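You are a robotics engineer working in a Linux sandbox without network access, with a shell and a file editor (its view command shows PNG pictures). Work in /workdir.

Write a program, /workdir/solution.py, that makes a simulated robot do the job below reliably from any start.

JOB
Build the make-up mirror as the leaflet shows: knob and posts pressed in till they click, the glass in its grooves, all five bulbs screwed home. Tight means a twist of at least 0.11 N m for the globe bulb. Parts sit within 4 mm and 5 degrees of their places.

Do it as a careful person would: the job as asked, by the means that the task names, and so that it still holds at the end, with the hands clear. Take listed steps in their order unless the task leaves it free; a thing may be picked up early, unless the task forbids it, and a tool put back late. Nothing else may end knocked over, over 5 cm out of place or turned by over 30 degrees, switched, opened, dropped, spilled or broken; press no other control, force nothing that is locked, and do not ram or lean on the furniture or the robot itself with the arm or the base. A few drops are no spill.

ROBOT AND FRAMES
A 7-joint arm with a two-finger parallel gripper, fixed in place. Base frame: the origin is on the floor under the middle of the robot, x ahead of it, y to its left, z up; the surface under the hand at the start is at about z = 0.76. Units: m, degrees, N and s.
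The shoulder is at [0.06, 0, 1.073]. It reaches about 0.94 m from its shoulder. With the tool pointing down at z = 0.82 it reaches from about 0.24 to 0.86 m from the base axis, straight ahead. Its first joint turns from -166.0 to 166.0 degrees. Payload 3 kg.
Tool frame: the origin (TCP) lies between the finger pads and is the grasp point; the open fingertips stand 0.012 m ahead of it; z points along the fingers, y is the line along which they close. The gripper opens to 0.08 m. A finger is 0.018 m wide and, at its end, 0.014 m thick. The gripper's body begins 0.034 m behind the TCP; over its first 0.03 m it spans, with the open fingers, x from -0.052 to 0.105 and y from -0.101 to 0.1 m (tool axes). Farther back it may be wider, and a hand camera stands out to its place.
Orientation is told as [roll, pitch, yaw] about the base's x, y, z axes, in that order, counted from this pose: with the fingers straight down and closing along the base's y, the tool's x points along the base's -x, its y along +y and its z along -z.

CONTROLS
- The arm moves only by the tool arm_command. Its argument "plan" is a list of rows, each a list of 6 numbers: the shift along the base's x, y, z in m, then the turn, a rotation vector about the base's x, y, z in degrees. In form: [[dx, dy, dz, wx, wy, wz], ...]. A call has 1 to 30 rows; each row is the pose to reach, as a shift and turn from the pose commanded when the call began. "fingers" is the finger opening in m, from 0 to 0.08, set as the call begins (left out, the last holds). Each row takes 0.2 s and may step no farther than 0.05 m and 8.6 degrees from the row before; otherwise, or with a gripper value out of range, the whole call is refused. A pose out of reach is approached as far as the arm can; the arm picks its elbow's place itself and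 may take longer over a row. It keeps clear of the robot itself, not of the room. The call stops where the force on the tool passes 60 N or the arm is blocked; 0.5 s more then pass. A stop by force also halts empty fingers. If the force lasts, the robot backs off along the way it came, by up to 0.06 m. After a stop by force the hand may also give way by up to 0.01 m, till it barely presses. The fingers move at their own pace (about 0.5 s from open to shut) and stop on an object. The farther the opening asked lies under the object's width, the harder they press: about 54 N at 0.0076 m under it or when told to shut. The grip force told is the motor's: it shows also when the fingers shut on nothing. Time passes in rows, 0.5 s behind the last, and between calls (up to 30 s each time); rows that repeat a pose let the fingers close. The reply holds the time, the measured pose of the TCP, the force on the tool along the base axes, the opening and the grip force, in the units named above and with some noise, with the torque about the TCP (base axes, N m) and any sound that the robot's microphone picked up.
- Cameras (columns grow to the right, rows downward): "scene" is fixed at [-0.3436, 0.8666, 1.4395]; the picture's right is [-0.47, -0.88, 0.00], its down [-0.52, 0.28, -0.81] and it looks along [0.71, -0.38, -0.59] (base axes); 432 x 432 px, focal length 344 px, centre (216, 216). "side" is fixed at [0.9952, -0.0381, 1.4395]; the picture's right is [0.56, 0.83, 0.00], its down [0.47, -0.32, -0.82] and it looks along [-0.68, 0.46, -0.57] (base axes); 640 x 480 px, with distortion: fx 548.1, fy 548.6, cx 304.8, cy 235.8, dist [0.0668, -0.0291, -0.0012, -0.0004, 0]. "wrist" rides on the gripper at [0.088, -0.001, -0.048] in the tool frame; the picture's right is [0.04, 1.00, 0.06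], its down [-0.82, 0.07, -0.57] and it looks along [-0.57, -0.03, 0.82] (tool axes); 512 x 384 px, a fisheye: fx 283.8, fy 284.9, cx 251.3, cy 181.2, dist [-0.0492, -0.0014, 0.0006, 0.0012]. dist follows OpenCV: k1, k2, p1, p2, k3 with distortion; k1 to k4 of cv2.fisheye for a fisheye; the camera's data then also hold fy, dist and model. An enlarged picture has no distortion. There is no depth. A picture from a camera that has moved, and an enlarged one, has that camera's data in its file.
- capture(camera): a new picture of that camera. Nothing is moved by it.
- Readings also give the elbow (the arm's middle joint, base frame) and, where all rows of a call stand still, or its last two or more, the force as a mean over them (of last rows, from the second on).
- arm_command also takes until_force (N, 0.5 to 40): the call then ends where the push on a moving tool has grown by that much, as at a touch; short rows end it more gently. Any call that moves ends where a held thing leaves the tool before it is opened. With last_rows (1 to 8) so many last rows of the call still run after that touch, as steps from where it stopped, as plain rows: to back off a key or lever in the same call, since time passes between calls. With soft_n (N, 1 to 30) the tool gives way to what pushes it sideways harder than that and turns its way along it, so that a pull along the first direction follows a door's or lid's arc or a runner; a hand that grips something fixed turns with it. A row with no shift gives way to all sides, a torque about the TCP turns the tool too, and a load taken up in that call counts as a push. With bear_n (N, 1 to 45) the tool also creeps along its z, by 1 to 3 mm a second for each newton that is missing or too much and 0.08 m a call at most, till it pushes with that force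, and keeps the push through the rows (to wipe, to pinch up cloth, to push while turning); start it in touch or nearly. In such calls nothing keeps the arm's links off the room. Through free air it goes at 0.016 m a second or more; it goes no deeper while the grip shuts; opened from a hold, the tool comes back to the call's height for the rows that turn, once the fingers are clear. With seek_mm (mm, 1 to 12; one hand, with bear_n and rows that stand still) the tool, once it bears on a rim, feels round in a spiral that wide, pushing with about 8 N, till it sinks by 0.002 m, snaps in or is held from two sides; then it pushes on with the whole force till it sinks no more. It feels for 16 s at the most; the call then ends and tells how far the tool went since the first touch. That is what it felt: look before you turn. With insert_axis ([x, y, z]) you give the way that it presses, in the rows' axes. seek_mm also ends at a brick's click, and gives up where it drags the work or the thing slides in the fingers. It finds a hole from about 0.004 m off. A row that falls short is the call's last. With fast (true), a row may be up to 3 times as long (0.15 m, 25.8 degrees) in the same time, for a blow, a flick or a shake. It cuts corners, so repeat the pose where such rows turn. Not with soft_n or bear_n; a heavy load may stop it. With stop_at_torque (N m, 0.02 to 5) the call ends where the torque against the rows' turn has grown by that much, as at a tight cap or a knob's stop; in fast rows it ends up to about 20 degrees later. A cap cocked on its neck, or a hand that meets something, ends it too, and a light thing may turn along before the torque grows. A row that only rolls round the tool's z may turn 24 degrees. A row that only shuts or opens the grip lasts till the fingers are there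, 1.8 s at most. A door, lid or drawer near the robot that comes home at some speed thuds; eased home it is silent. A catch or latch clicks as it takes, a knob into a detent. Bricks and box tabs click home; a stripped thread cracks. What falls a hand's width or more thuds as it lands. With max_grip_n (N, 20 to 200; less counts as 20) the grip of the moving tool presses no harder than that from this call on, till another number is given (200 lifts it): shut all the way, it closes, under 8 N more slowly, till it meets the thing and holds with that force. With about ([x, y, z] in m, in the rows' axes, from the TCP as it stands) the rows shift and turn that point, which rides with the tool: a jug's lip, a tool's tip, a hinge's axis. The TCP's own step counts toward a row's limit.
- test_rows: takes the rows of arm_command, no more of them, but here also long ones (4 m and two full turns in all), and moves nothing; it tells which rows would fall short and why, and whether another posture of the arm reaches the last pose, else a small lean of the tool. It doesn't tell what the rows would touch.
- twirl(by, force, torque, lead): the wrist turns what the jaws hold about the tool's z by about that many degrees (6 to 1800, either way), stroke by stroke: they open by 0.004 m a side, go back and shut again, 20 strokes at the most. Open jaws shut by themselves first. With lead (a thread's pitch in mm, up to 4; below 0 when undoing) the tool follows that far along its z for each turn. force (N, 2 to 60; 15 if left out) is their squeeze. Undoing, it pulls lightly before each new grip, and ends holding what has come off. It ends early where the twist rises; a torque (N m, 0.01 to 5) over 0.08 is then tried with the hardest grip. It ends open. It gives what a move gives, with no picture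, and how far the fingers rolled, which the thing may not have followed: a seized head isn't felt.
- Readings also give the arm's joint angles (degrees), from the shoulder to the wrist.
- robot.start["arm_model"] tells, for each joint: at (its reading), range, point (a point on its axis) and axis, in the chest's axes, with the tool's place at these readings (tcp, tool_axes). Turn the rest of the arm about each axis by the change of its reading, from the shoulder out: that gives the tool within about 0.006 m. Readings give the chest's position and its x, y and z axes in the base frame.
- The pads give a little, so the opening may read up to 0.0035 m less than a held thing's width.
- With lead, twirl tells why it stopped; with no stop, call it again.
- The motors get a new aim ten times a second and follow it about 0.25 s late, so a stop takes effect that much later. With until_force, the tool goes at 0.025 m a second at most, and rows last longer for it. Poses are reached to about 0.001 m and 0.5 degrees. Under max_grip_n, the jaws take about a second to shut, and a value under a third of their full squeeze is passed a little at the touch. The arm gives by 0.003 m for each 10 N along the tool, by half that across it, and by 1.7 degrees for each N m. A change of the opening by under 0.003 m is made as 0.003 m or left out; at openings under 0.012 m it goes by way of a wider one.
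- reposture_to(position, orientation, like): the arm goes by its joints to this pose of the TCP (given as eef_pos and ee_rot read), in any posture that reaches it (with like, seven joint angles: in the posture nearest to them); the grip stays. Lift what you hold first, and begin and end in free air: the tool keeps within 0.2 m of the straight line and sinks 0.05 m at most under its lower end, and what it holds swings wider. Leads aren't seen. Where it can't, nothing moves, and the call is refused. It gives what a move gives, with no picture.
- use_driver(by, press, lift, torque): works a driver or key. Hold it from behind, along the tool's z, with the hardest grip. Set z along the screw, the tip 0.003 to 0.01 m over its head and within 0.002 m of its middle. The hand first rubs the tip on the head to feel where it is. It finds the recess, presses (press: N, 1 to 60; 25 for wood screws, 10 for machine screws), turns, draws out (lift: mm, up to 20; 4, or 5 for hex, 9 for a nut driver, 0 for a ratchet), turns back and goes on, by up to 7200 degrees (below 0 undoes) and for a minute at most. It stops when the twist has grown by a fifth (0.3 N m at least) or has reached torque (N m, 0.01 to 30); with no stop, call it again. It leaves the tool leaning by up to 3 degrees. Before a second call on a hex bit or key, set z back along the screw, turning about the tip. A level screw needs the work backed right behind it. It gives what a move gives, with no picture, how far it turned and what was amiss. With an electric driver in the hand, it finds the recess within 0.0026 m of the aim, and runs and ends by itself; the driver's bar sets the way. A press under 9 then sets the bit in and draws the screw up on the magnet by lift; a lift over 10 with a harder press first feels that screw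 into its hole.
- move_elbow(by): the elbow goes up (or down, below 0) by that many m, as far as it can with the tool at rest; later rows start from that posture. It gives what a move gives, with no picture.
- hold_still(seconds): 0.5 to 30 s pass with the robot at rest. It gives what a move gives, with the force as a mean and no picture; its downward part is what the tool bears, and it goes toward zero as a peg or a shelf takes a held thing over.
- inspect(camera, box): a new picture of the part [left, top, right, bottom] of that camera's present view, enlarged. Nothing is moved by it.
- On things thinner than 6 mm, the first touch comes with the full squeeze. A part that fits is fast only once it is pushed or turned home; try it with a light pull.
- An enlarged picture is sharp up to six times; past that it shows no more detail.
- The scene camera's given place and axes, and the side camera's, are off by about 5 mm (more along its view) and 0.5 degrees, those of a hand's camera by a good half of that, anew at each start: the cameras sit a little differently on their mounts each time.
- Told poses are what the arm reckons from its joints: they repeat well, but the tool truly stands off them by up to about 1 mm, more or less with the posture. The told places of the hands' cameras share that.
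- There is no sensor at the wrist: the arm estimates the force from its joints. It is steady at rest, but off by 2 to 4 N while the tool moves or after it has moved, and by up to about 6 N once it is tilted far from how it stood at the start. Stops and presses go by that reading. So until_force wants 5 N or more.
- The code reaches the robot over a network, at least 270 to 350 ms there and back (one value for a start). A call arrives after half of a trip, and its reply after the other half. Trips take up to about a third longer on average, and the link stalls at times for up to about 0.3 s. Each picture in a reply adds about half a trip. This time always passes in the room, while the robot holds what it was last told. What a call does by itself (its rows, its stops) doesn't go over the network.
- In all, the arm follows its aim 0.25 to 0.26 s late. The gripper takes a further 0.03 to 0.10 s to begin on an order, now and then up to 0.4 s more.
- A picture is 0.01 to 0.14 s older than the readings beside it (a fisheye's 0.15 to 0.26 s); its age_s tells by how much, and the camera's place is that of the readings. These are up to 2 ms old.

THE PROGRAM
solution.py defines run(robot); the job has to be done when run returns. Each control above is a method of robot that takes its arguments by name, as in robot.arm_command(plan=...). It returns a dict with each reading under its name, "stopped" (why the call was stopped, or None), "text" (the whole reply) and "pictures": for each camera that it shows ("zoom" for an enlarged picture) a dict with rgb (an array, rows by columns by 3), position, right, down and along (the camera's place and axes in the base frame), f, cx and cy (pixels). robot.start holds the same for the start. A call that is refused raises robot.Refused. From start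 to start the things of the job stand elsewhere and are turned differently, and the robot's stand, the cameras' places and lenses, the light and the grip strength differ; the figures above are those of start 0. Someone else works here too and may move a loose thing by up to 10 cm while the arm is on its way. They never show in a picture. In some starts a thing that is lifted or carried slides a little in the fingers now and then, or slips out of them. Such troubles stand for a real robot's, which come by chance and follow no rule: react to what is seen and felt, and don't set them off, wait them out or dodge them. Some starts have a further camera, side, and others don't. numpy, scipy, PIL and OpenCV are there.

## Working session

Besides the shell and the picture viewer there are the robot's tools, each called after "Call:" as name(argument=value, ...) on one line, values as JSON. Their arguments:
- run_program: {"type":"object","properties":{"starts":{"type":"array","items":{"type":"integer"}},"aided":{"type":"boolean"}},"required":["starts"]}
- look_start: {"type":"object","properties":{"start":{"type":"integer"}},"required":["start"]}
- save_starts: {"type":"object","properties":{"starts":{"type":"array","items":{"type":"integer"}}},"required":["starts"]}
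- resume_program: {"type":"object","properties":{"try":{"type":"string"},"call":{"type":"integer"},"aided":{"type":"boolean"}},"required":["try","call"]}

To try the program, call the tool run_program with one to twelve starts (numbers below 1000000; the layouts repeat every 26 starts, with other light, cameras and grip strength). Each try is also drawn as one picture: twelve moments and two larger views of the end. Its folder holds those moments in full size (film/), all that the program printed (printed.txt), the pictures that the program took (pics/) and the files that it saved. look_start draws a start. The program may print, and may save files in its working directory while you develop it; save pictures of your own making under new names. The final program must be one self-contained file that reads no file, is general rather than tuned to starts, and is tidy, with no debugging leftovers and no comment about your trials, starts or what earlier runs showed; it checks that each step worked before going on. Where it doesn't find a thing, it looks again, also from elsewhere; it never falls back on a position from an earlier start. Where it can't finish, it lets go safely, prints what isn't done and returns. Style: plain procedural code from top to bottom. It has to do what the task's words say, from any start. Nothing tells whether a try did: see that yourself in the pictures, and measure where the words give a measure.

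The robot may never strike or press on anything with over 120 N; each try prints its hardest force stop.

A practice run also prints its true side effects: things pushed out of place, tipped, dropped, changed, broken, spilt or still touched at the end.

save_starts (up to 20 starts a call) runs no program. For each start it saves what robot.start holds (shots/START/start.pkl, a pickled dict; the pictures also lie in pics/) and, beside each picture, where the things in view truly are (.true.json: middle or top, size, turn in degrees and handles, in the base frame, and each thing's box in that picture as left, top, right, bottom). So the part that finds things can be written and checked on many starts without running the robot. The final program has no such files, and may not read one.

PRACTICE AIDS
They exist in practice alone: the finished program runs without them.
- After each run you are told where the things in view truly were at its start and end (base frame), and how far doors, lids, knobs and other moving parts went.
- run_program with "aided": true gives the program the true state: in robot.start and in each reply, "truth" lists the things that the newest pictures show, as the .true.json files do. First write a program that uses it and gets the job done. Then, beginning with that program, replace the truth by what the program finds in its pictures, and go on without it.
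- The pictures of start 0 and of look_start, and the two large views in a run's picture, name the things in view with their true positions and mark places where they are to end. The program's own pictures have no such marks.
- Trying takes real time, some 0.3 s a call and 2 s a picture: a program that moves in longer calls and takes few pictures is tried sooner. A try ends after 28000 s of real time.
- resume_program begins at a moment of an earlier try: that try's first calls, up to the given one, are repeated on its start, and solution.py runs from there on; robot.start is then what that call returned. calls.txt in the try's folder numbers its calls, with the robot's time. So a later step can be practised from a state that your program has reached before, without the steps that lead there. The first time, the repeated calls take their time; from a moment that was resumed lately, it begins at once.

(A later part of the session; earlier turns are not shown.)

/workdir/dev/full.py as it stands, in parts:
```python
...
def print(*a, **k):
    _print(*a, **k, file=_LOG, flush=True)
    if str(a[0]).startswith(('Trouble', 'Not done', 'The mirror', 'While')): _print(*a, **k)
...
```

```bash
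cd /workdir && cat src/i_room.py src/j_steps.py src/k_run.py
```

```text
# ------------------------------------------------------------------ making room

def free_spot(name):
    """A pose in which a part can rest on the front of the board, well away from all else."""
    kind, board = kind_of(name), PLACE['board']
    spots = on_part(board, grid(range(-300, 301, 15), range(-125, -50, 10), [0]).reshape(-1, 3))
    span = np.linspace(-1, 1, 9)[:, None] * box_of(name, board)[2][0] * board[1][:, 0]
    parts = np.array([pose[0] for other, pose in PLACE.items() if other not in (name, 'board')])
    bare, apart = (cKDTree(points[:, :2]).query((spots[:, None] + span)[..., :2])[0].min(1)
                   for points in (obstacles(name).data, parts))
    spot = spots[np.argmax(np.minimum(bare, 0.4 * apart))]
    if kind != 'bulb':
        return spot, board[1]
    axes = PLACE[name][1]
    lying = turn(heading(axes[:, 2]) * EZ) @ turn(71 * EY)[:, 2]
    return spot + GLOBE * KIT['scale'] * MM * EZ, turn(swing(axes[:, 2], lying)) @ axes


def clipped_spot():
    """A pose of the glass in one or both of its clips, away from a loose knob, or None."""
    board, around, best = PLACE['board'], obstacles('glass', 'board'), (None, -1)
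    for shift in (0, -50, 50, -90, 90, 120):
        spot = on_part(board, CLIPS + shift * EX), board[1]
        skin = on_part(spot, skin_of('glass'))
        knobs = [cKDTree(skin).query(PLACE[name][0])[0] for name in loose_parts('knob')]
        apart = min([0.07, *knobs])
        if around.query(skin)[0].min() > 9 * MM:
            best = best_of([best, (spot, apart - abs(shift) * MM / 10)])
    return best[0]


def see_clips(spot):
    """Measures the clips. Gives the held glass's pose in them, corrected."""
    clips = on_part(PLACE['board'], CLIPS), PLACE['board'][1]
    tops = on_part(clips, [[-56, 0, 23], [56, 0, 23]])
    go_and_see('clips', tops, way_into(spot)[1] @ ARM['grip'][1].T, 0.24)
    views = [close_view(top, 0.035) for top in tops]
    pose, match = refit('clips', views, clips, [3, 3, 0.3, 0, 0, 1.5])
    print('   clips', loc(pose, clips), '%.2f' % match)  #D
    if match < 0.3:
        raise LookupError('the clips are not where they were')
    return compose(pose, compose(inverse(clips), spot))


def set_aside(name):
    """Puts a part down on a free spot. The glass, which topples easily, goes into its clips, and a
    bulb that is held upright goes back into its holder."""
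    in_clips = name == 'glass' and (ARM['held'] or not KIT['clipped']) and clipped_spot()
    spot, depth = (in_clips, 22 * KIT['scale'] * MM) if in_clips else (free_spot(name), 0)
    if ARM['held'] and kind_of(name) == 'bulb' and not is_lying(name):
        spot, depth = PLACE[name], 11 * KIT['scale'] * MM
    print('   setting aside', name, loc(PLACE[name]), 'to', loc(spot))  #D
    if not ARM['held'] and not pick_up(name, spot):
        raise RuntimeError(f'the {kind_of(name)} is stuck')
    lower_into(hover_over(see_clips(spot) if in_clips else spot, depth), depth)
    let_go()
    KIT['clipped'] |= bool(in_clips)
    locate(name, pictures_of(name, PLACE[name]))
    checkpoint(name + ' aside')  #D


def rock_post():
    """Rocks the gripped post about its foot, under a pull that is too light to lift the board.
    Tells whether it came out."""
    tool, post, idle = ARM['pose'], compose(ARM['pose'], ARM['grip']), ARM['force'][2]
    foot, shares = on_part(post, 7 * EZ), (1 - np.cos(np.linspace(0, np.pi, 31)[1:])) / 2
    for sway in (angle * post[1][:, 1] for angle in (22, -22, 16, -16, 11, -11)):
        spins = [turn(share * sway) for share in shares[9::5]]
        poses = [(foot + spin @ (tool[0] - foot), spin @ tool[1]) for spin in spins]
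        if leeway(poses, ARM['width'], obstacles()).min() > 2:
            break
    else:
        return False
    print('   rocking', sway, idle)  #D
    for _ in range(5):
        for sign in (1, -1):
            pull = idle - ARM['force'][2]
            follow([shifted(ARM['aim'], 0.3 * MM * (11 - pull) * EZ)])
            rows = [[0, 0, share * MM, *(sign * share * sway).tolist()] for share in shares]
            about = ARM['aim'][1] @ tool[1].T @ (foot - tool[0])
            note(ARM['robot'].arm_command(plan=rows, about=about.tolist()))
            print('     rock', (ARM['pose'][0] - tool[0]) * 1000, ARM['force'])  #D
            check_hold()
        if idle - ARM['force'][2] < 5 and ARM['pose'][0][2] > tool[0][2] + 4 * MM:
            return pull_up()
    return False


def work_loose(name, seat):
    """Walks a wedged post out of its holder. As that jolts the board, it clips the glass first."""
    if kind_of(name) != 'post':
        raise RuntimeError(f'the {kind_of(name)} is stuck')
    if loose_parts('glass') and not KIT['clipped']:
        set_aside('glass')
    KIT['surveyed'] = False
    for _ in range(10):
        take_hold(name, seat)
        free = rock_post()
        look_in_hand()
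        if free:
            return
        let_go()
    raise RuntimeError('the post is stuck in its holder')


def cost_with(changes, name, seat):
    """What a part's best grasp would cost if some parts were in other places."""
    before = dict(PLACE)
    PLACE.update(changes)
    cost = best_grasp(name, seat)[0]
    PLACE.clear()
    PLACE.update(before)
    return cost


def make_room(name, seat):
    """Lays a part more handily, or else takes a neighbour out of its way."""
    spot, gone = free_spot(name), {}
    if cost_with({}, name, spot) + cost_with({name: spot}, name, seat) < np.inf:
        return set_aside(name)
    by_distance = sorted(loose_parts(), key=lambda other: length(PLACE[other][0] - PLACE[name][0]))
    for other in by_distance[1:]:
        if cost_with({}, other, free_spot(other)) < np.inf:
            gone[other] = shifted(PLACE[other], -EZ)
            if min(cost_with(gone, name, goal) for goal in (seat, spot)) < np.inf:
                return set_aside(other)
    raise RuntimeError(f'there is no room to grip the {kind_of(name)}')


def draw_near():
    """Slides the base toward the robot, if an upright hand could not reach all its bulbs."""
    base, shifts = PLACE['base'], np.arange(0, 101, 5)
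    tops = on_part(base, SEATS['bulb'] + grid([0], -shifts, [45])[0]).reshape(-1, 3)
    slack = postures([(top, tool_axes(heading(top))) for top in tops])[1].reshape(-1, 5).min(1)
    if slack[0] > 6:
        return
    shift = shifts[np.argmax(np.minimum(slack, 16))]
    print('   drawing near by', shift, slack[:8])  #D
    for name in loose_parts('bulb'):
        x, y, _ = compose(inverse(base), PLACE[name])[0] / MM
        if abs(x) < BASE[0] + 40 and 0 < -y < BASE[1] + shift + 40:
            set_aside(name)
    tools = [(on_part(base, [x, BASE[1] + 20 - pitch / 2, 24]), base[1] @ tool_axes(90, pitch))
             for pitch in (0, -8, -16) for x in (0, -25, 25)]
    tool = come_to(tools, 0.08, 'behind the base')
    forward = -MM * base[1][:, 1]
    pushed = edge_in(tool) and creep(shifted(tool, (shift + 10) * forward), 0.002, 14)
    glide(shifted(ARM['aim'], -5 * forward))
    glide(shifted(ARM['aim'], 0.06 * EZ), 0.012)
    move_mirror(shifted(base, shift * forward))
    survey()
    if not pushed:
        raise RuntimeError('the base did not slide')


def clear_back():
    """Fetches the bulbs that the finished mirror would shut in. Gives those that have to wait."""
    built = dict(zip(PARTS[:5], (seat_at(point) for points in SEATS.values() for point in points)))
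    waiting = []
    for name in loose_parts('bulb'):
        later = cost_with(built, name, free_spot(name))
        now = cost_with({}, name, free_spot(name)) if later > 15 else later
        if now == np.inf or now > 20 and len(vacant('post')) == 2:
            waiting.append(name)
        elif later > now + 4:
            set_aside(name)
    return waiting
# ------------------------------------------------------------------ the leaflet's steps

def see_seat(kind, point, axes):
    """Measures where the mirror stands, on the parts that make up a seat."""
    hosts = {'knob': ['base'], 'post': ['base'], 'bulb': ['rail']}.get(kind, ['post 1', 'post 2'])
    mouths = [seat_at(point + HANDLING[kind]['depth'] * EZ)[0]]
    if len(hosts) > 1:
        mouths = [on_part(PLACE[host], POST[2] * EZ) for host in hosts]
    rims = np.vstack([ring(mouth + MM * EZ, 0.013, 4)[:, :3] for mouth in mouths])
    go_and_see(hosts[0], rims, axes, 0.17 if kind in ('knob', 'bulb') else 0.24)
    changes = []
    for host, mouth in zip(hosts, mouths):
        views = pictures_of(host, PLACE[host])
        if len(hosts) == 1:
            views.append(close_view(mouth, 0.04))
        lean = 0.3 * (len(hosts) - 1)
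        pose, match = refit(host, views, PLACE[host], [3, 3, 0.3, lean, lean, 1.5])
        print('   seat:', host, loc(pose, PLACE[host]), '%.2f' % match)  #D
        if match < 0.5:
            raise LookupError('the mirror is not where it was')
        changes.append(compose(pose, inverse(PLACE[host])))
    found = [change[0] + change[1] @ mouth for change, mouth in zip(changes, mouths)]
    yaw = turn_of(changes[0][1])[2]
    if len(hosts) > 1:
        yaw = heading(found[1] - found[0]) - heading(mouths[1] - mouths[0])
    shift = (np.mean(found, axis=0) - np.mean(mouths, axis=0)) * [1, 1, 0]
    move_mirror(shifted(spun(PLACE['base'], yaw, np.mean(mouths, axis=0)), shift))


def see_rail(socket, play):
    """Measures the mirror once more, on the rail round a socket, from where the hand is.
    Tells whether enough of it showed."""
    views = [close_view(socket, radius) for radius in (0.11, 0.05)]
    pose, match = refit('rail', views, PLACE['rail'], play, (socket, LEVEL))
    print('   rail', loc(pose, PLACE['rail']), '%.2f' % match)  #D
    if match > 0.6:
        base = compose(pose, compose(inverse(PLACE['rail']), PLACE['base']))
        move_mirror((np.r_[base[0][:2], PLACE['base'][0][2]], base[1]))
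    return match > 0.6


def put_in(name, point):
    """Takes a part to its seat, and presses it home if it is one that clicks."""
    kind = kind_of(name)
    depth = HANDLING[kind]['depth'] * KIT['scale'] * MM
    if is_fallen_post(name):
        set_aside(name)
    if not ARM['held'] and not pick_up(name, seat_at(point)):
        work_loose(name, seat_at(point))
    if best_twin(name, seat_at(point), ARM['grip'], obstacles())[0] == np.inf:
        set_aside(name)
        raise RuntimeError(f'the {kind} needs another grip')
    checkpoint(name + ' held')  #D
    axes = way_into(seat_at(point))[1] @ ARM['grip'][1].T
    see_seat(kind, point, pointing_down(axes) if kind == 'bulb' else axes)
    seat = hover_over(seat_at(point), depth)
    if kind == 'bulb':
        see_rail(seat_at(point - 30 * EZ)[0], [0.9, 0.9, 0.9, 0, 0, 0.3])
        feel_into((seat_at(point)[0], seat[1]), depth)
    else:
        lower_into(seat, depth)
    if HANDLING[kind]['push']:
        press(HANDLING[kind]['push'])
    let_go()
    note_fitted(name, point)


def offset_of(name):
    """Looks at a fitted part. Gives how far it is from its seat along the base's axes, in mm."""
    lean = 6 if kind_of(name) == 'bulb' else 0.7
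    views = pictures_of(name, PLACE[name])
    pose, match = refit(name, views, PLACE[name], [1, 1, 2, lean, lean, 0.7])
    print('   offset', name, loc(pose, PLACE[name]), '%.2f' % match, vs_truth(name, pose))  #D
    if match < 0.3:
        del KIT['fitted'][name]
        raise LookupError(f'the {kind_of(name)} is not to be seen in its seat')
    return compose(inverse(PLACE[name]), pose)[0] / MM


def come_over(name, height, width, yaws):
    """Brings the hand, pointing down and turned by one of these angles against the mirror, over a
    fitted part. Gives its pose at that height on the part."""
    see_seat(kind_of(name), KIT['fitted'][name], pointing_down(ARM['aim'][1]))
    tools = [(on_part(PLACE[name], height * EZ), PLACE['base'][1] @ tool_axes(yaw)) for yaw in yaws]
    return come_to(tools, width, f'over the {kind_of(name)}', name)


def press_on_top(name):
    """Presses a part home with the shut fingertips."""
    tool = come_over(name, SIZES[kind_of(name)][2] + 12, 0, range(0, 360, 15))
    offset_of(name)
    creep(shifted(tool, -3 * MM * EZ))
    press(HARDEST_PUSH)
    glide(backed(ARM['aim'], 0.045), 0.012)
    set_fingers(0.08)


def twist(degrees, torque):
    """Turns the bulb between the fingers. Tells whether the twist rose to this torque."""
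    reply = ARM['robot'].twirl(by=degrees, force=12, torque=torque, lead=PITCH)
    note(reply)
    print('   twirl', degrees, torque, 'z %.1f' % (1000 * ARM['pose'][0][2]), ARM['force'], str(reply['stopped'])[-24:], reply['fingers rolled'], ARM['joints'][6], 'w %.0f t %.0f' % (ARM['width'] * 1000, reply['time_s']), spin_truth())  #D
    if ARM['width'] < GLOBE * MM:
        raise LookupError('the bulb is not between the fingers')
    return 'rose to the torque' in str(reply['stopped'])


def screw_in(tool):
    """Turns a bulb stroke by stroke, each from this pose. Tells whether it seated."""
    for _ in range(14):
        if twist(STROKE, SEATING_TORQUE):
            return True
        tool = shifted(tool, -PITCH * STROKE / 360 * MM * EZ)
        glide(tool)
    return False


def screw_home(name):
    """Screws a bulb in. It is tightened by the shortest turns, as the mirror may turn along."""
    width = (2 * GLOBE * KIT['scale'] + HANDLING['bulb']['extra']) * MM
    tool = come_over(name, HANDLING['bulb']['grip'], width, (STROKE / 2, STROKE / 2 + 180))
    tool = shifted(tool, (offset_of(name)[2] - 1) * MM * EZ)
    if not edge_in(tool):
        raise RuntimeError('the fingers met something beside the bulb')
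    checkpoint(name + ' in socket')  #D
    if name in KIT['screwed'] or screw_in(tool):
        KIT['screwed'].add(name)
        PLACE[name] = seat_at(KIT['fitted'][name] - THREAD * EZ)
    margins = [0.025] * 5 + [0.005] * 2
    tight = name in KIT['screwed'] and any(twist(6, TIGHT_TORQUE + margin) for margin in margins)
    glide(backed(ARM['aim'], 0.07), 0.015)
    if not see_rail(on_part(PLACE[name], -30 * EZ), [1, 1, 0.5, 0, 0, 3]):
        KIT['surveyed'] = False
    if not tight:
        KIT['screwed'].discard(name)
        raise RuntimeError('the bulb did not get tight')


def make_fast(name):
    """Sees to it that a fitted part is all the way home."""
    kind = kind_of(name)
    if kind == 'bulb':
        screw_home(name)
    elif kind in ('knob', 'post') and 'snap' not in ARM['heard']:
        press_on_top(name)
        if 'snap' not in ARM['heard']:
            raise RuntimeError(f'the {kind} did not click')
    elif kind == 'glass':
        face(name, tool_axes(heading(PLACE['base'][1][:, 1]), -10))
    if offset_of(name)[2] > 2.5:
        raise RuntimeError(f'the {kind} stands too high')
    KIT['fast'].add(name)
    KIT['troubles'] = 0
    checkpoint(name + ' fast')  #D
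# ------------------------------------------------------------------ the whole job

def next_part(kind, waiting):
    """The farthest empty seat for a kind of part, and the part that is handiest for it.
    Where a bulb waits to be fetched, the part is taken from near it to the seat far from it."""
    focus = PLACE[waiting[0]][0] if waiting else ARM['shoulder']
    point = max(vacant(kind), key=lambda point: length(seat_at(point)[0] - focus))
    if ARM['held']:
        return ARM['held'], point
    if not loose_parts(kind):
        raise LookupError(f'no {kind} is to be seen')
    seat = seat_at(point)
    near = focus if waiting else seat[0]
    for _ in range(4):
        cost, name = min((cost_with({}, name, seat) + 10 * length(PLACE[name][0] - near), name)
                         for name in loose_parts(kind))
        if cost < np.inf:
            break
        make_room(name, seat)
    return name, point


def build():
    """Does what is left of the leaflet's steps, in their order."""
    for name in set(KIT['fitted']) - KIT['fast']:
        face(name, ARM['aim'][1])
        make_fast(name)
    for kind in SEATS:
        while vacant(kind):
            if ARM['held'] and kind_of(ARM['held']) != kind:
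                set_aside(ARM['held'])
            if not KIT['surveyed']:
                survey()
            waiting = clear_back() if kind in ('post', 'glass', 'rail') and not ARM['held'] else []
            if kind == 'post' and len(vacant(kind)) == 2 and not ARM['held']:
                draw_near()
            name, point = next_part(kind, waiting)
            put_in(name, point)
            make_fast(name)


def get_clear():
    """Finds out whether a part is still in the hand, and backs away from the work."""
    note(ARM['robot'].hold_still(seconds=1))
    if ARM['held'] and ARM['width'] < 0.3 * ARM['gripped']:
        ARM['held'], KIT['surveyed'] = None, False
    if not ARM['held']:
        set_fingers(min(ARM['width'] + 0.008, 0.08))
    for _ in range(8 if ARM['held'] else 3):
        if not PLACE or leeway([ARM['aim']], ARM['width'], obstacles(), bool(ARM['held']))[0] > 12:
            break
        creep(shifted(ARM['aim'], 0.02 * (EZ if ARM['held'] else -ARM['aim'][1][:, 2])), 0.002, 8)


def withdraw(home):
    """Puts down what is still in the hand and goes back to where the arm began."""
    try:
        get_clear()
        if ARM['held']:
            set_aside(ARM['held'])
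        if PLACE:
            travel(home)
    except (LookupError, RuntimeError, ARM['robot'].Refused) as trouble:
        print(f'While withdrawing: {trouble}')
        if ARM['held']:
            creep(shifted(ARM['aim'], (TABLE_HEIGHT - ARM['aim'][0][2]) * EZ))
            let_go()


def keep_building():
    """Builds on after any trouble, till the mirror is done or one part has had all its tries."""
    while KIT['troubles'] < TRIES:
        try:
            if KIT['troubles']:
                get_clear()
            if not KIT['surveyed']:
                survey()
                checkpoint('survey')  #D
            if ARM['held'] and KIT['troubles'] % 3 == 0:  # for a new grip
                set_aside(ARM['held'])
            build()
            break
        except (LookupError, RuntimeError, ARM['robot'].Refused) as trouble:
            print(f'Trouble: {trouble}')
            if type(trouble) in (KeyError, IndexError): import traceback; print(traceback.format_exc())  #D
            KIT['troubles'] += 1
            if isinstance(trouble, LookupError) or KIT['troubles'] % 2 == 0:
                KIT['surveyed'] = False
            checkpoint('TROUBLE')  #D


def run(robot):
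    """Builds the mirror, takes the hand away and tells what is not done."""
    wake(robot)
    home = shifted(ARM['pose'], 0.08 * EZ)
    keep_building()
    withdraw(home)
    undone = [name for name in PARTS if name not in KIT['fast']]
    print('Not done: ' + ', '.join(undone) if undone else 'The mirror is built.')
```

```bash
cd /workdir && cp solution.py bak/final_12a.py && python -c "
import random
random.seed()
print([random.randrange(1000,1000000) for _ in range(12)])"; grep -c '#D' solution.py
```

```text
[418240, 191728, 238274, 669782, 927572, 485437, 205700, 500508, 490758, 509214, 292768, 957437]
0
```

Call:
run_program(starts=[418240,191728,238274,669782,927572,485437,205700,500508,490758,509214,292768,957437])

```text
start 418240: the program ran to its end; ended at 2033 s after 679 calls; force stops 0; side effects: none; picture: runs/051_start418240/film.png
truly, at the start (base frame, m): mirror base middle [0.683, 0.101, 0.791], turned -89.0 degrees; mirror glass middle [0.585, 0.392, 0.832], turned -179.0 degrees; bulb rail middle [0.54, -0.162, 0.789], turned -89.0 degrees; dimmer knob middle [0.626, 0.317, 0.78], turned 164.0 degrees; grooved post middle [0.713, 0.28, 0.85], turned 91.0 degrees; grooved post middle [0.717, -0.077, 0.85], turned 91.0 degrees; globe bulb middle [0.624, -0.204, 0.785], turned -174.0 degrees; globe bulb middle [0.497, 0.068, 0.785], turned -73.0 degrees; globe bulb middle [0.573, 0.074, 0.785], turned 141.0 degrees; globe bulb middle [0.678, -0.239, 0.785], turned 101.0 degrees; globe bulb middle [0.758, -0.129, 0.785], turned -90.0 degrees
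truly, at the end (base frame, m): mirror base middle [0.684, 0.103, 0.791], turned -95.0 degrees; mirror glass middle [0.705, 0.102, 0.861], turned -95.0 degrees; bulb rail middle [0.704, 0.101, 0.943], turned 85.0 degrees; dimmer knob middle [0.653, 0.106, 0.809], turned -170.0 degrees; grooved post middle [0.713, 0.193, 0.857], turned 85.0 degrees; grooved post middle [0.697, 0.01, 0.857], turned 85.0 degrees; globe bulb middle [0.695, -0.014, 0.976], turned 62.0 degrees; globe bulb middle [0.714, 0.216, 0.976], turned 18.0 degrees; globe bulb middle [0.709, 0.159, 0.976], turned 84.0 degrees; globe bulb middle [0.699, 0.043, 0.976], turned -20.0 degrees; globe bulb middle [0.704, 0.101, 0.976], turned -13.0 degrees
truly, parts that move: upper vanity chest drawer slides from 0 (shut) to 150 (open) mm: 0 at the start, 0 to 0 on the way, 0 at the end; swing mirror turns from -15 (shut) to 18 (open) degrees: 0 at the start, 0 to 0 on the way, 0 at the end; lower vanity chest drawer slides from 0 (shut) to 150 (open) mm: 0 at the start, 0 to 0 on the way, 0 at the end
The mirror is built.

start 191728: the program ran to its end; ended at 2002 s after 668 calls; force stops 0; side effects: none; picture: runs/051_start191728/film.png
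truly, at the start (base frame, m): mirror base middle [0.683, 0.101, 0.791], turned -89.0 degrees; mirror glass middle [0.585, 0.392, 0.832], turned -179.0 degrees; bulb rail middle [0.54, -0.162, 0.789], turned -89.0 degrees; dimmer knob middle [0.626, 0.317, 0.78], turned 164.0 degrees; grooved post middle [0.713, 0.28, 0.85], turned 91.0 degrees; grooved post middle [0.717, -0.077, 0.85], turned 91.0 degrees; globe bulb middle [0.624, -0.204, 0.785], turned -174.0 degrees; globe bulb middle [0.497, 0.068, 0.785], turned -73.0 degrees; globe bulb middle [0.573, 0.074, 0.785], turned 141.0 degrees; globe bulb middle [0.678, -0.238, 0.785], turned 101.0 degrees; globe bulb middle [0.758, -0.13, 0.785], turned -90.0 degrees; face wash tube cap middle [0.71, -0.352, 0.799], turned 89.0 degrees; teal work board middle [0.633, 0.101, 0.779], turned -89.0 degrees
truly, at the end (base frame, m): mirror base middle [0.683, 0.098, 0.791], turned -91.0 degrees; mirror glass middle [0.704, 0.097, 0.861], turned -91.0 degrees; bulb rail middle [0.704, 0.097, 0.943], turned 89.0 degrees; dimmer knob middle [0.653, 0.098, 0.809], turned -167.0 degrees; grooved post middle [0.706, 0.189, 0.857], turned 89.0 degrees; grooved post middle [0.703, 0.006, 0.857], turned 89.0 degrees; globe bulb middle [0.703, -0.019, 0.976], turned 49.0 degrees; globe bulb middle [0.706, 0.213, 0.976], turned 15.0 degrees; globe bulb middle [0.705, 0.155, 0.976], turned 91.0 degrees; globe bulb middle [0.703, 0.039, 0.976], turned -13.0 degrees; globe bulb middle [0.704, 0.097, 0.976], turned -19.0 degrees
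truly, parts that move: upper vanity chest drawer slides from 0 (shut) to 150 (open) mm: 0 at the start, 0 to 0 on the way, 0 at the end; swing mirror turns from -15 (shut) to 18 (open) degrees: 0 at the start, 0 to 0 on the way, 0 at the end; lower vanity chest drawer slides from 0 (shut) to 150 (open) mm: 0 at the start, 0 to 0 on the way, 0 at the end
The mirror is built.

start 238274: the program ran to its end; ended at 2007 s after 696 calls; force stops 0; side effects: none; picture: runs/051_start238274/film.png
truly, at the start (base frame, m): mirror base middle [0.362, 0.486, 0.776], turned -45.0 degrees; mirror glass middle [0.107, 0.607, 0.815], turned -119.0 degrees; bulb rail middle [0.439, 0.209, 0.774], turned -45.0 degrees; dimmer knob middle [0.054, 0.577, 0.765], turned 60.0 degrees; grooved post middle [0.264, 0.63, 0.832], turned 135.0 degrees; grooved post middle [0.505, 0.387, 0.832], turned 135.0 degrees; globe bulb middle [0.452, 0.108, 0.766], turned 6.0 degrees; globe bulb middle [0.504, 0.275, 0.786], turned -45.0 degrees; globe bulb middle [0.185, 0.405, 0.77], turned 137.0 degrees; globe bulb middle [0.674, 0.275, 0.77], turned 23.0 degrees; globe bulb middle [0.598, 0.368, 0.77], turned -174.0 degrees; teal work board middle [0.328, 0.453, 0.765], turned -45.0 degrees; make-up mirror leaflet middle [0.531, 0.743, 1.043], turned -57.0 degrees
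truly, at the end (base frame, m): mirror base middle [0.363, 0.492, 0.776], turned -69.0 degrees; mirror glass middle [0.383, 0.499, 0.843], turned -69.0 degrees; bulb rail middle [0.382, 0.498, 0.922], turned 111.0 degrees; dimmer knob middle [0.336, 0.481, 0.793], turned 39.0 degrees; grooved post middle [0.351, 0.581, 0.84], turned 111.0 degrees; grooved post middle [0.414, 0.417, 0.84], turned 111.0 degrees; globe bulb middle [0.422, 0.394, 0.954], turned 77.0 degrees; globe bulb middle [0.342, 0.602, 0.954], turned 27.0 degrees; globe bulb middle [0.362, 0.55, 0.954], turned 0.0 degrees; globe bulb middle [0.402, 0.446, 0.954], turned 63.0 degrees; globe bulb middle [0.382, 0.498, 0.954], turned 71.0 degrees; teal work board middle [0.329, 0.453, 0.765], turned -45.0 degrees; make-up mirror leaflet middle [0.531, 0.743, 1.043], turned -57.0 degrees
truly, parts that move: upper vanity chest drawer slides from 0 (shut) to 150 (open) mm: 0 at the start, 0 to 0 on the way, 0 at the end; swing mirror turns from -15 (shut) to 18 (open) degrees: 0 at the start, 0 to 0 on the way, 0 at the end; lower vanity chest drawer slides from 0 (shut) to 150 (open) mm: 0 at the start, 0 to 0 on the way, 0 at the end
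The mirror is built.

start 669782: the program ran to its end; ended at 1865 s after 682 calls; force stops 0; side effects: none; picture: runs/051_start669782/film.png
truly, at the start (base frame, m): mirror base middle [0.36, 0.662, 0.777], turned -51.0 degrees; mirror glass middle [0.094, 0.832, 0.818], turned 37.0 degrees; bulb rail middle [0.41, 0.367, 0.775], turned -51.0 degrees; dimmer knob middle [0.18, 0.682, 0.766], turned -34.0 degrees; grooved post middle [0.273, 0.822, 0.836], turned 129.0 degrees; grooved post middle [0.497, 0.544, 0.836], turned 129.0 degrees; globe bulb middle [0.613, 0.309, 0.765], turned 172.0 degrees; globe bulb middle [0.485, 0.429, 0.788], turned -51.0 degrees; globe bulb middle [0.2, 0.536, 0.769], turned -156.0 degrees; globe bulb middle [0.649, 0.539, 0.765], turned 88.0 degrees; globe bulb middle [0.616, 0.515, 0.767], turned -157.0 degrees; teal work board middle [0.321, 0.631, 0.765], turned -51.0 degrees
truly, at the end (base frame, m): mirror base middle [0.328, 0.64, 0.777], turned -77.0 degrees; mirror glass middle [0.348, 0.645, 0.847], turned -77.0 degrees; bulb rail middle [0.349, 0.644, 0.929], turned 103.0 degrees; dimmer knob middle [0.298, 0.633, 0.795], turned -29.0 degrees; grooved post middle [0.369, 0.555, 0.844], turned 103.0 degrees; grooved post middle [0.329, 0.734, 0.844], turned 102.0 degrees; globe bulb middle [0.349, 0.644, 0.962], turned 154.0 degrees; globe bulb middle [0.323, 0.757, 0.962], turned -14.0 degrees; globe bulb middle [0.336, 0.7, 0.962], turned 80.0 degrees; globe bulb middle [0.374, 0.531, 0.962], turned -33.0 degrees; globe bulb middle [0.362, 0.587, 0.962], turned 168.0 degrees
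truly, parts that move: upper vanity chest drawer slides from 0 (shut) to 150 (open) mm: 0 at the start, 0 to 0 on the way, 0 at the end; swing mirror turns from -15 (shut) to 18 (open) degrees: 0 at the start, 0 to 0 on the way, 0 at the end; lower vanity chest drawer slides from 0 (shut) to 150 (open) mm: 0 at the start, 0 to 0 on the way, 0 at the end
The mirror is built.

start 927572: the program ran to its end; ended at 1762 s after 642 calls; force stops 0; side effects: none; picture: runs/051_start927572/film.png
truly, at the start (base frame, m): mirror base middle [0.36, 0.662, 0.777], turned -51.0 degrees; mirror glass middle [0.094, 0.832, 0.818], turned 37.0 degrees; bulb rail middle [0.41, 0.367, 0.775], turned -51.0 degrees; dimmer knob middle [0.18, 0.682, 0.766], turned -34.0 degrees; grooved post middle [0.273, 0.822, 0.836], turned 129.0 degrees; grooved post middle [0.497, 0.544, 0.836], turned 129.0 degrees; globe bulb middle [0.61, 0.311, 0.765], turned 175.0 degrees; globe bulb middle [0.485, 0.429, 0.788], turned -51.0 degrees; globe bulb middle [0.201, 0.537, 0.769], turned -159.0 degrees; globe bulb middle [0.656, 0.538, 0.765], turned 156.0 degrees; globe bulb middle [0.616, 0.515, 0.767], turned -162.0 degrees; teal work board middle [0.321, 0.631, 0.765], turned -51.0 degrees; face wash tube cap middle [0.666, 0.326, 0.783], turned 127.0 degrees; face wash tube middle [0.732, 0.375, 0.767], turned 127.0 degrees
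truly, at the end (base frame, m): mirror base middle [0.328, 0.643, 0.777], turned -76.0 degrees; mirror glass middle [0.349, 0.649, 0.847], turned -76.0 degrees; bulb rail middle [0.348, 0.648, 0.929], turned -76.0 degrees; dimmer knob middle [0.298, 0.636, 0.795], turned -42.0 degrees; grooved post middle [0.371, 0.56, 0.844], turned -76.0 degrees; grooved post middle [0.326, 0.737, 0.844], turned 104.0 degrees; globe bulb middle [0.348, 0.648, 0.962], turned 166.0 degrees; globe bulb middle [0.32, 0.76, 0.962], turned -108.0 degrees; globe bulb middle [0.334, 0.704, 0.962], turned 88.0 degrees; globe bulb middle [0.363, 0.592, 0.962], turned -31.0 degrees; globe bulb middle [0.377, 0.536, 0.962], turned 154.0 degrees; teal work board middle [0.321, 0.631, 0.765], turned -51.0 degrees; face wash tube cap middle [0.666, 0.326, 0.783], turned 127.0 degrees
truly, parts that move: upper vanity chest drawer slides from 0 (shut) to 150 (open) mm: 0 at the start, 0 to 0 on the way, 0 at the end; swing mirror turns from -15 (shut) to 18 (open) degrees: 0 at the start, 0 to 0 on the way, 0 at the end; lower vanity chest drawer slides from 0 (shut) to 150 (open) mm: 0 at the start, 0 to 0 on the way, 0 at the end
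The mirror is built.

start 485437: the program ran to its end; ended at 1711 s after 608 calls; force stops 0; side effects: none; picture: runs/051_start485437/film.png
truly, at the start (base frame, m): mirror base middle [0.309, 0.643, 0.791], turned -43.0 degrees; mirror glass middle [0.038, 0.774, 0.832], turned -76.0 degrees; bulb rail middle [0.399, 0.36, 0.789], turned -43.0 degrees; dimmer knob middle [0.08, 0.592, 0.78], turned 121.0 degrees; grooved post middle [0.202, 0.788, 0.85], turned 140.0 degrees; grooved post middle [0.461, 0.546, 0.85], turned 137.0 degrees; globe bulb middle [0.496, 0.365, 0.799], turned -45.0 degrees; globe bulb middle [0.464, 0.431, 0.802], turned -43.0 degrees; globe bulb middle [0.589, 0.322, 0.779], turned -44.0 degrees; globe bulb middle [0.66, 0.504, 0.779], turned -15.0 degrees; globe bulb middle [0.509, 0.618, 0.781], turned 155.0 degrees
truly, at the end (base frame, m): mirror base middle [0.311, 0.65, 0.791], turned -52.0 degrees; mirror glass middle [0.328, 0.663, 0.861], turned -52.0 degrees; bulb rail middle [0.328, 0.662, 0.943], turned 128.0 degrees; dimmer knob middle [0.287, 0.631, 0.809], turned 37.0 degrees; grooved post middle [0.272, 0.735, 0.857], turned 128.0 degrees; grooved post middle [0.384, 0.591, 0.857], turned 128.0 degrees; globe bulb middle [0.293, 0.707, 0.975], turned -16.0 degrees; globe bulb middle [0.257, 0.753, 0.975], turned 15.0 degrees; globe bulb middle [0.363, 0.617, 0.975], turned -135.0 degrees; globe bulb middle [0.399, 0.571, 0.975], turned -113.0 degrees; globe bulb middle [0.328, 0.662, 0.975], turned -83.0 degrees
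truly, parts that move: upper vanity chest drawer slides from 0 (shut) to 150 (open) mm: 0 at the start, 0 to 0 on the way, 0 at the end; lower vanity chest drawer slides from 0 (shut) to 150 (open) mm: 0 at the start, 0 to 0 on the way, 0 at the end; swing mirror turns from -15 (shut) to 18 (open) degrees: 0 at the start, 0 to 0 on the way, 0 at the end
The mirror is built.

start 205700: the program ran to its end; ended at 1914 s after 651 calls; force stops 0; side effects: none; picture: runs/051_start205700/film.png
truly, at the start (base frame, m): mirror base middle [0.285, 0.643, 0.781], turned -38.0 degrees; mirror glass middle [0.026, 0.735, 0.821], turned -69.0 degrees; bulb rail middle [0.399, 0.37, 0.779], turned -38.0 degrees; dimmer knob middle [-0.076, 0.7, 0.77], turned 107.0 degrees; grooved post middle [0.166, 0.777, 0.839], turned -44.0 degrees; grooved post middle [0.444, 0.559, 0.839], turned 141.0 degrees; globe bulb middle [0.605, 0.329, 0.769], turned 73.0 degrees; globe bulb middle [0.192, 0.53, 0.774], turned -127.0 degrees; globe bulb middle [0.161, 0.473, 0.773], turned -140.0 degrees; globe bulb middle [0.601, 0.438, 0.774], turned 38.0 degrees; globe bulb middle [0.456, 0.67, 0.769], turned 141.0 degrees; face wash tube cap middle [0.666, 0.387, 0.785], turned 140.0 degrees
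truly, at the end (base frame, m): mirror base middle [0.284, 0.643, 0.781], turned -38.0 degrees; mirror glass middle [0.297, 0.661, 0.85], turned -38.0 degrees; bulb rail middle [0.296, 0.66, 0.932], turned 142.0 degrees; dimmer knob middle [0.265, 0.619, 0.798], turned 145.0 degrees; grooved post middle [0.226, 0.716, 0.847], turned 142.0 degrees; grooved post middle [0.369, 0.604, 0.847], turned 142.0 degrees; globe bulb middle [0.342, 0.624, 0.964], turned -84.0 degrees; globe bulb middle [0.206, 0.73, 0.964], turned 0.0 degrees; globe bulb middle [0.296, 0.66, 0.964], turned 43.0 degrees; globe bulb middle [0.387, 0.589, 0.964], turned 68.0 degrees; globe bulb middle [0.251, 0.695, 0.964], turned 9.0 degrees
truly, parts that move: upper vanity chest drawer slides from 0 (shut) to 150 (open) mm: 0 at the start, 0 to 0 on the way, 0 at the end; lower vanity chest drawer slides from 0 (shut) to 150 (open) mm: 0 at the start, 0 to 0 on the way, 0 at the end; swing mirror turns from -15 (shut) to 18 (open) degrees: 0 at the start, 0 to 0 on the way, 0 at the end
The mirror is built.

start 500508: the program ran to its end; ended at 1823 s after 634 calls; force stops 0; side effects: none; picture: runs/051_start500508/film.png
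truly, at the start (base frame, m): mirror base middle [0.401, 0.487, 0.782], turned -56.0 degrees; mirror glass middle [0.204, 0.645, 0.821], turned 19.0 degrees; bulb rail middle [0.427, 0.201, 0.78], turned -56.0 degrees; dimmer knob middle [0.101, 0.668, 0.771], turned 110.0 degrees; grooved post middle [0.33, 0.646, 0.838], turned 127.0 degrees; grooved post middle [0.524, 0.363, 0.838], turned -56.0 degrees; globe bulb middle [0.552, 0.227, 0.776], turned 31.0 degrees; globe bulb middle [0.503, 0.254, 0.792], turned -56.0 degrees; globe bulb middle [0.578, 0.094, 0.77], turned -69.0 degrees; globe bulb middle [0.654, 0.218, 0.776], turned -58.0 degrees; globe bulb middle [0.576, 0.516, 0.77], turned 102.0 degrees; teal work board middle [0.362, 0.46, 0.77], turned -56.0 degrees; make-up mirror leaflet middle [0.605, 0.765, 1.049], turned -56.0 degrees
truly, at the end (base frame, m): mirror base middle [0.402, 0.488, 0.782], turned -56.0 degrees; mirror glass middle [0.419, 0.499, 0.849], turned 124.0 degrees; bulb rail middle [0.419, 0.498, 0.928], turned 124.0 degrees; dimmer knob middle [0.378, 0.471, 0.799], turned -175.0 degrees; grooved post middle [0.369, 0.572, 0.846], turned 124.0 degrees; grooved post middle [0.468, 0.426, 0.846], turned -56.0 degrees; globe bulb middle [0.481, 0.406, 0.959], turned -77.0 degrees; globe bulb middle [0.356, 0.59, 0.959], turned -37.0 degrees; globe bulb middle [0.387, 0.544, 0.959], turned -83.0 degrees; globe bulb middle [0.419, 0.498, 0.959], turned -60.0 degrees; globe bulb middle [0.45, 0.452, 0.959], turned -87.0 degrees; teal work board middle [0.363, 0.461, 0.77], turned -56.0 degrees
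truly, parts that move: upper vanity chest drawer slides from 0 (shut) to 150 (open) mm: 0 at the start, 0 to 0 on the way, 0 at the end; lower vanity chest drawer slides from 0 (shut) to 150 (open) mm: 0 at the start, 0 to 0 on the way, 0 at the end; swing mirror turns from -15 (shut) to 18 (open) degrees: 0 at the start, 0 to 0 on the way, 0 at the end
The mirror is built.

start 490758: the program ran to its end; ended at 1721 s after 612 calls; force stops 0; side effects: none; picture: runs/051_start490758/film.png
truly, at the start (base frame, m): mirror base middle [0.401, 0.487, 0.782], turned -56.0 degrees; mirror glass middle [0.204, 0.645, 0.821], turned 19.0 degrees; bulb rail middle [0.427, 0.201, 0.78], turned -56.0 degrees; dimmer knob middle [0.101, 0.668, 0.771], turned 110.0 degrees; grooved post middle [0.33, 0.646, 0.838], turned 127.0 degrees; grooved post middle [0.524, 0.363, 0.838], turned -56.0 degrees; globe bulb middle [0.552, 0.226, 0.776], turned 29.0 degrees; globe bulb middle [0.503, 0.254, 0.792], turned -56.0 degrees; globe bulb middle [0.578, 0.093, 0.77], turned -69.0 degrees; globe bulb middle [0.655, 0.217, 0.776], turned -58.0 degrees; globe bulb middle [0.575, 0.517, 0.77], turned 102.0 degrees; face wash tube cap middle [0.727, 0.169, 0.791], turned 128.0 degrees
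truly, at the end (base frame, m): mirror base middle [0.397, 0.489, 0.782], turned -77.0 degrees; mirror glass middle [0.417, 0.494, 0.849], turned 103.0 degrees; bulb rail middle [0.417, 0.493, 0.928], turned 103.0 degrees; dimmer knob middle [0.368, 0.482, 0.799], turned 179.0 degrees; grooved post middle [0.397, 0.579, 0.846], turned 103.0 degrees; grooved post middle [0.437, 0.408, 0.846], turned -77.0 degrees; globe bulb middle [0.442, 0.385, 0.959], turned -78.0 degrees; globe bulb middle [0.392, 0.602, 0.959], turned -4.0 degrees; globe bulb middle [0.405, 0.547, 0.959], turned -175.0 degrees; globe bulb middle [0.43, 0.439, 0.959], turned -63.0 degrees; globe bulb middle [0.417, 0.493, 0.959], turned -109.0 degrees
truly, parts that move: upper vanity chest drawer slides from 0 (shut) to 150 (open) mm: 0 at the start, 0 to 0 on the way, 0 at the end; lower vanity chest drawer slides from 0 (shut) to 150 (open) mm: 0 at the start, 0 to 0 on the way, 0 at the end; swing mirror turns from -15 (shut) to 18 (open) degrees: 0 at the start, 0 to 0 on the way, 0 at the end
The mirror is built.

start 509214: the program ran to its end; ended at 2127 s after 662 calls; force stops 0; side effects: none; picture: runs/051_start509214/film.png
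truly, at the start (base frame, m): mirror base middle [0.683, 0.101, 0.791], turned -89.0 degrees; mirror glass middle [0.585, 0.392, 0.832], turned -179.0 degrees; bulb rail middle [0.54, -0.162, 0.789], turned -89.0 degrees; dimmer knob middle [0.626, 0.317, 0.78], turned 164.0 degrees; grooved post middle [0.713, 0.28, 0.85], turned 91.0 degrees; grooved post middle [0.717, -0.077, 0.85], turned 91.0 degrees; globe bulb middle [0.624, -0.204, 0.785], turned -174.0 degrees; globe bulb middle [0.497, 0.068, 0.785], turned -73.0 degrees; globe bulb middle [0.573, 0.074, 0.785], turned 141.0 degrees; globe bulb middle [0.678, -0.238, 0.785], turned 101.0 degrees; globe bulb middle [0.758, -0.129, 0.785], turned -90.0 degrees
truly, at the end (base frame, m): mirror base middle [0.691, 0.102, 0.791], turned -99.0 degrees; mirror glass middle [0.713, 0.099, 0.861], turned -99.0 degrees; bulb rail middle [0.712, 0.098, 0.943], turned 81.0 degrees; dimmer knob middle [0.661, 0.107, 0.809], turned -174.0 degrees; grooved post middle [0.698, 0.008, 0.857], turned 81.0 degrees; grooved post middle [0.727, 0.19, 0.857], turned 81.0 degrees; globe bulb middle [0.694, -0.016, 0.976], turned 91.0 degrees; globe bulb middle [0.73, 0.213, 0.976], turned 13.0 degrees; globe bulb middle [0.721, 0.156, 0.976], turned 76.0 degrees; globe bulb middle [0.703, 0.041, 0.976], turned -21.0 degrees; globe bulb middle [0.712, 0.098, 0.976], turned -26.0 degrees
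truly, parts that move: upper vanity chest drawer slides from 0 (shut) to 150 (open) mm: 0 at the start, 0 to 0 on the way, 0 at the end; swing mirror turns from -15 (shut) to 18 (open) degrees: 0 at the start, 0 to 0 on the way, 0 at the end; lower vanity chest drawer slides from 0 (shut) to 150 (open) mm: 0 at the start, 0 to 0 on the way, 0 at the end
The mirror is built.

start 292768: the program ran to its end; ended at 1745 s after 629 calls; force stops 0; side effects: none; picture: runs/051_start292768/film.png
truly, at the start (base frame, m): mirror base middle [0.401, 0.487, 0.782], turned -56.0 degrees; mirror glass middle [0.204, 0.645, 0.821], turned 19.0 degrees; bulb rail middle [0.427, 0.201, 0.78], turned -56.0 degrees; dimmer knob middle [0.101, 0.668, 0.771], turned 110.0 degrees; grooved post middle [0.33, 0.646, 0.838], turned 127.0 degrees; grooved post middle [0.524, 0.363, 0.838], turned -56.0 degrees; globe bulb middle [0.552, 0.226, 0.776], turned 29.0 degrees; globe bulb middle [0.503, 0.254, 0.792], turned -56.0 degrees; globe bulb middle [0.575, 0.101, 0.77], turned -69.0 degrees; globe bulb middle [0.654, 0.217, 0.776], turned -58.0 degrees; globe bulb middle [0.577, 0.51, 0.77], turned 102.0 degrees; teal work board middle [0.362, 0.46, 0.77], turned -56.0 degrees
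truly, at the end (base frame, m): mirror base middle [0.399, 0.49, 0.782], turned -86.0 degrees; mirror glass middle [0.42, 0.493, 0.849], turned 94.0 degrees; bulb rail middle [0.419, 0.492, 0.928], turned 94.0 degrees; dimmer knob middle [0.37, 0.488, 0.799], turned 170.0 degrees; grooved post middle [0.413, 0.58, 0.846], turned 94.0 degrees; grooved post middle [0.426, 0.404, 0.846], turned -86.0 degrees; globe bulb middle [0.427, 0.381, 0.959], turned -78.0 degrees; globe bulb middle [0.411, 0.602, 0.959], turned -71.0 degrees; globe bulb middle [0.415, 0.547, 0.959], turned -112.0 degrees; globe bulb middle [0.423, 0.436, 0.959], turned -14.0 degrees; globe bulb middle [0.419, 0.492, 0.959], turned 180.0 degrees
truly, parts that move: upper vanity chest drawer slides from 0 (shut) to 150 (open) mm: 0 at the start, 0 to 0 on the way, 0 at the end; lower vanity chest drawer slides from 0 (shut) to 150 (open) mm: 0 at the start, 0 to 0 on the way, 0 at the end; swing mirror turns from -15 (shut) to 18 (open) degrees: 0 at the start, 0 to 0 on the way, 0 at the end
The mirror is built.

start 957437: the program ran to its end; ended at 2135 s after 782 calls; force stops 0; side effects: none; picture: runs/051_start957437/film.png
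truly, at the start (base frame, m): mirror base middle [0.22, 0.635, 0.79], turned -44.0 degrees; mirror glass middle [-0.028, 0.752, 0.83], turned 48.0 degrees; bulb rail middle [0.303, 0.357, 0.788], turned -44.0 degrees; dimmer knob middle [-0.003, 0.65, 0.78], turned 128.0 degrees; grooved post middle [0.119, 0.779, 0.847], turned 136.0 degrees; grooved post middle [0.366, 0.537, 0.847], turned -134.0 degrees; globe bulb middle [0.385, 0.335, 0.784], turned -159.0 degrees; globe bulb middle [0.367, 0.424, 0.801], turned -44.0 degrees; globe bulb middle [0.16, 0.529, 0.784], turned -7.0 degrees; globe bulb middle [0.501, 0.382, 0.784], turned 39.0 degrees; globe bulb middle [0.477, 0.547, 0.78], turned 128.0 degrees; teal work board middle [0.187, 0.601, 0.779], turned -44.0 degrees
truly, at the end (base frame, m): mirror base middle [0.221, 0.637, 0.79], turned -70.0 degrees; mirror glass middle [0.241, 0.645, 0.858], turned -70.0 degrees; bulb rail middle [0.24, 0.643, 0.938], turned 110.0 degrees; dimmer knob middle [0.193, 0.627, 0.808], turned 42.0 degrees; grooved post middle [0.21, 0.728, 0.855], turned 110.0 degrees; grooved post middle [0.271, 0.56, 0.855], turned 110.0 degrees; globe bulb middle [0.26, 0.59, 0.97], turned -86.0 degrees; globe bulb middle [0.202, 0.749, 0.97], turned -126.0 degrees; globe bulb middle [0.221, 0.696, 0.97], turned 95.0 degrees; globe bulb middle [0.279, 0.538, 0.97], turned 170.0 degrees; globe bulb middle [0.24, 0.643, 0.97], turned 76.0 degrees
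truly, parts that move: upper vanity chest drawer slides from 0 (shut) to 150 (open) mm: 0 at the start, 0 to 0 on the way, 0 at the end; lower vanity chest drawer slides from 0 (shut) to 150 (open) mm: 0 at the start, 0 to 0 on the way, 0 at the end; swing mirror turns from -15 (shut) to 18 (open) degrees: 0 at the start, 0 to 0 on the way, 0 at the end
The mirror is built.
```

```bash
cd /workdir
python -c "
import random
random.seed()
left=[k for k in range(26) if k not in (4,8,10,13,14,17,22)]
random.shuffle(left)
n=[26*random.randrange(100,38000)+k for k in left]
print(left); print(n[:10]); print(n[10:])"
```

```text
[7, 1, 6, 24, 11, 2, 21, 23, 5, 20, 25, 12, 15, 9, 0, 18, 19, 3, 16]
[432881, 27873, 951086, 626416, 84459, 722776, 633589, 73135, 583029, 379412]
[257009, 18706, 183679, 894643, 407836, 150038, 413003, 500945, 105654]
```

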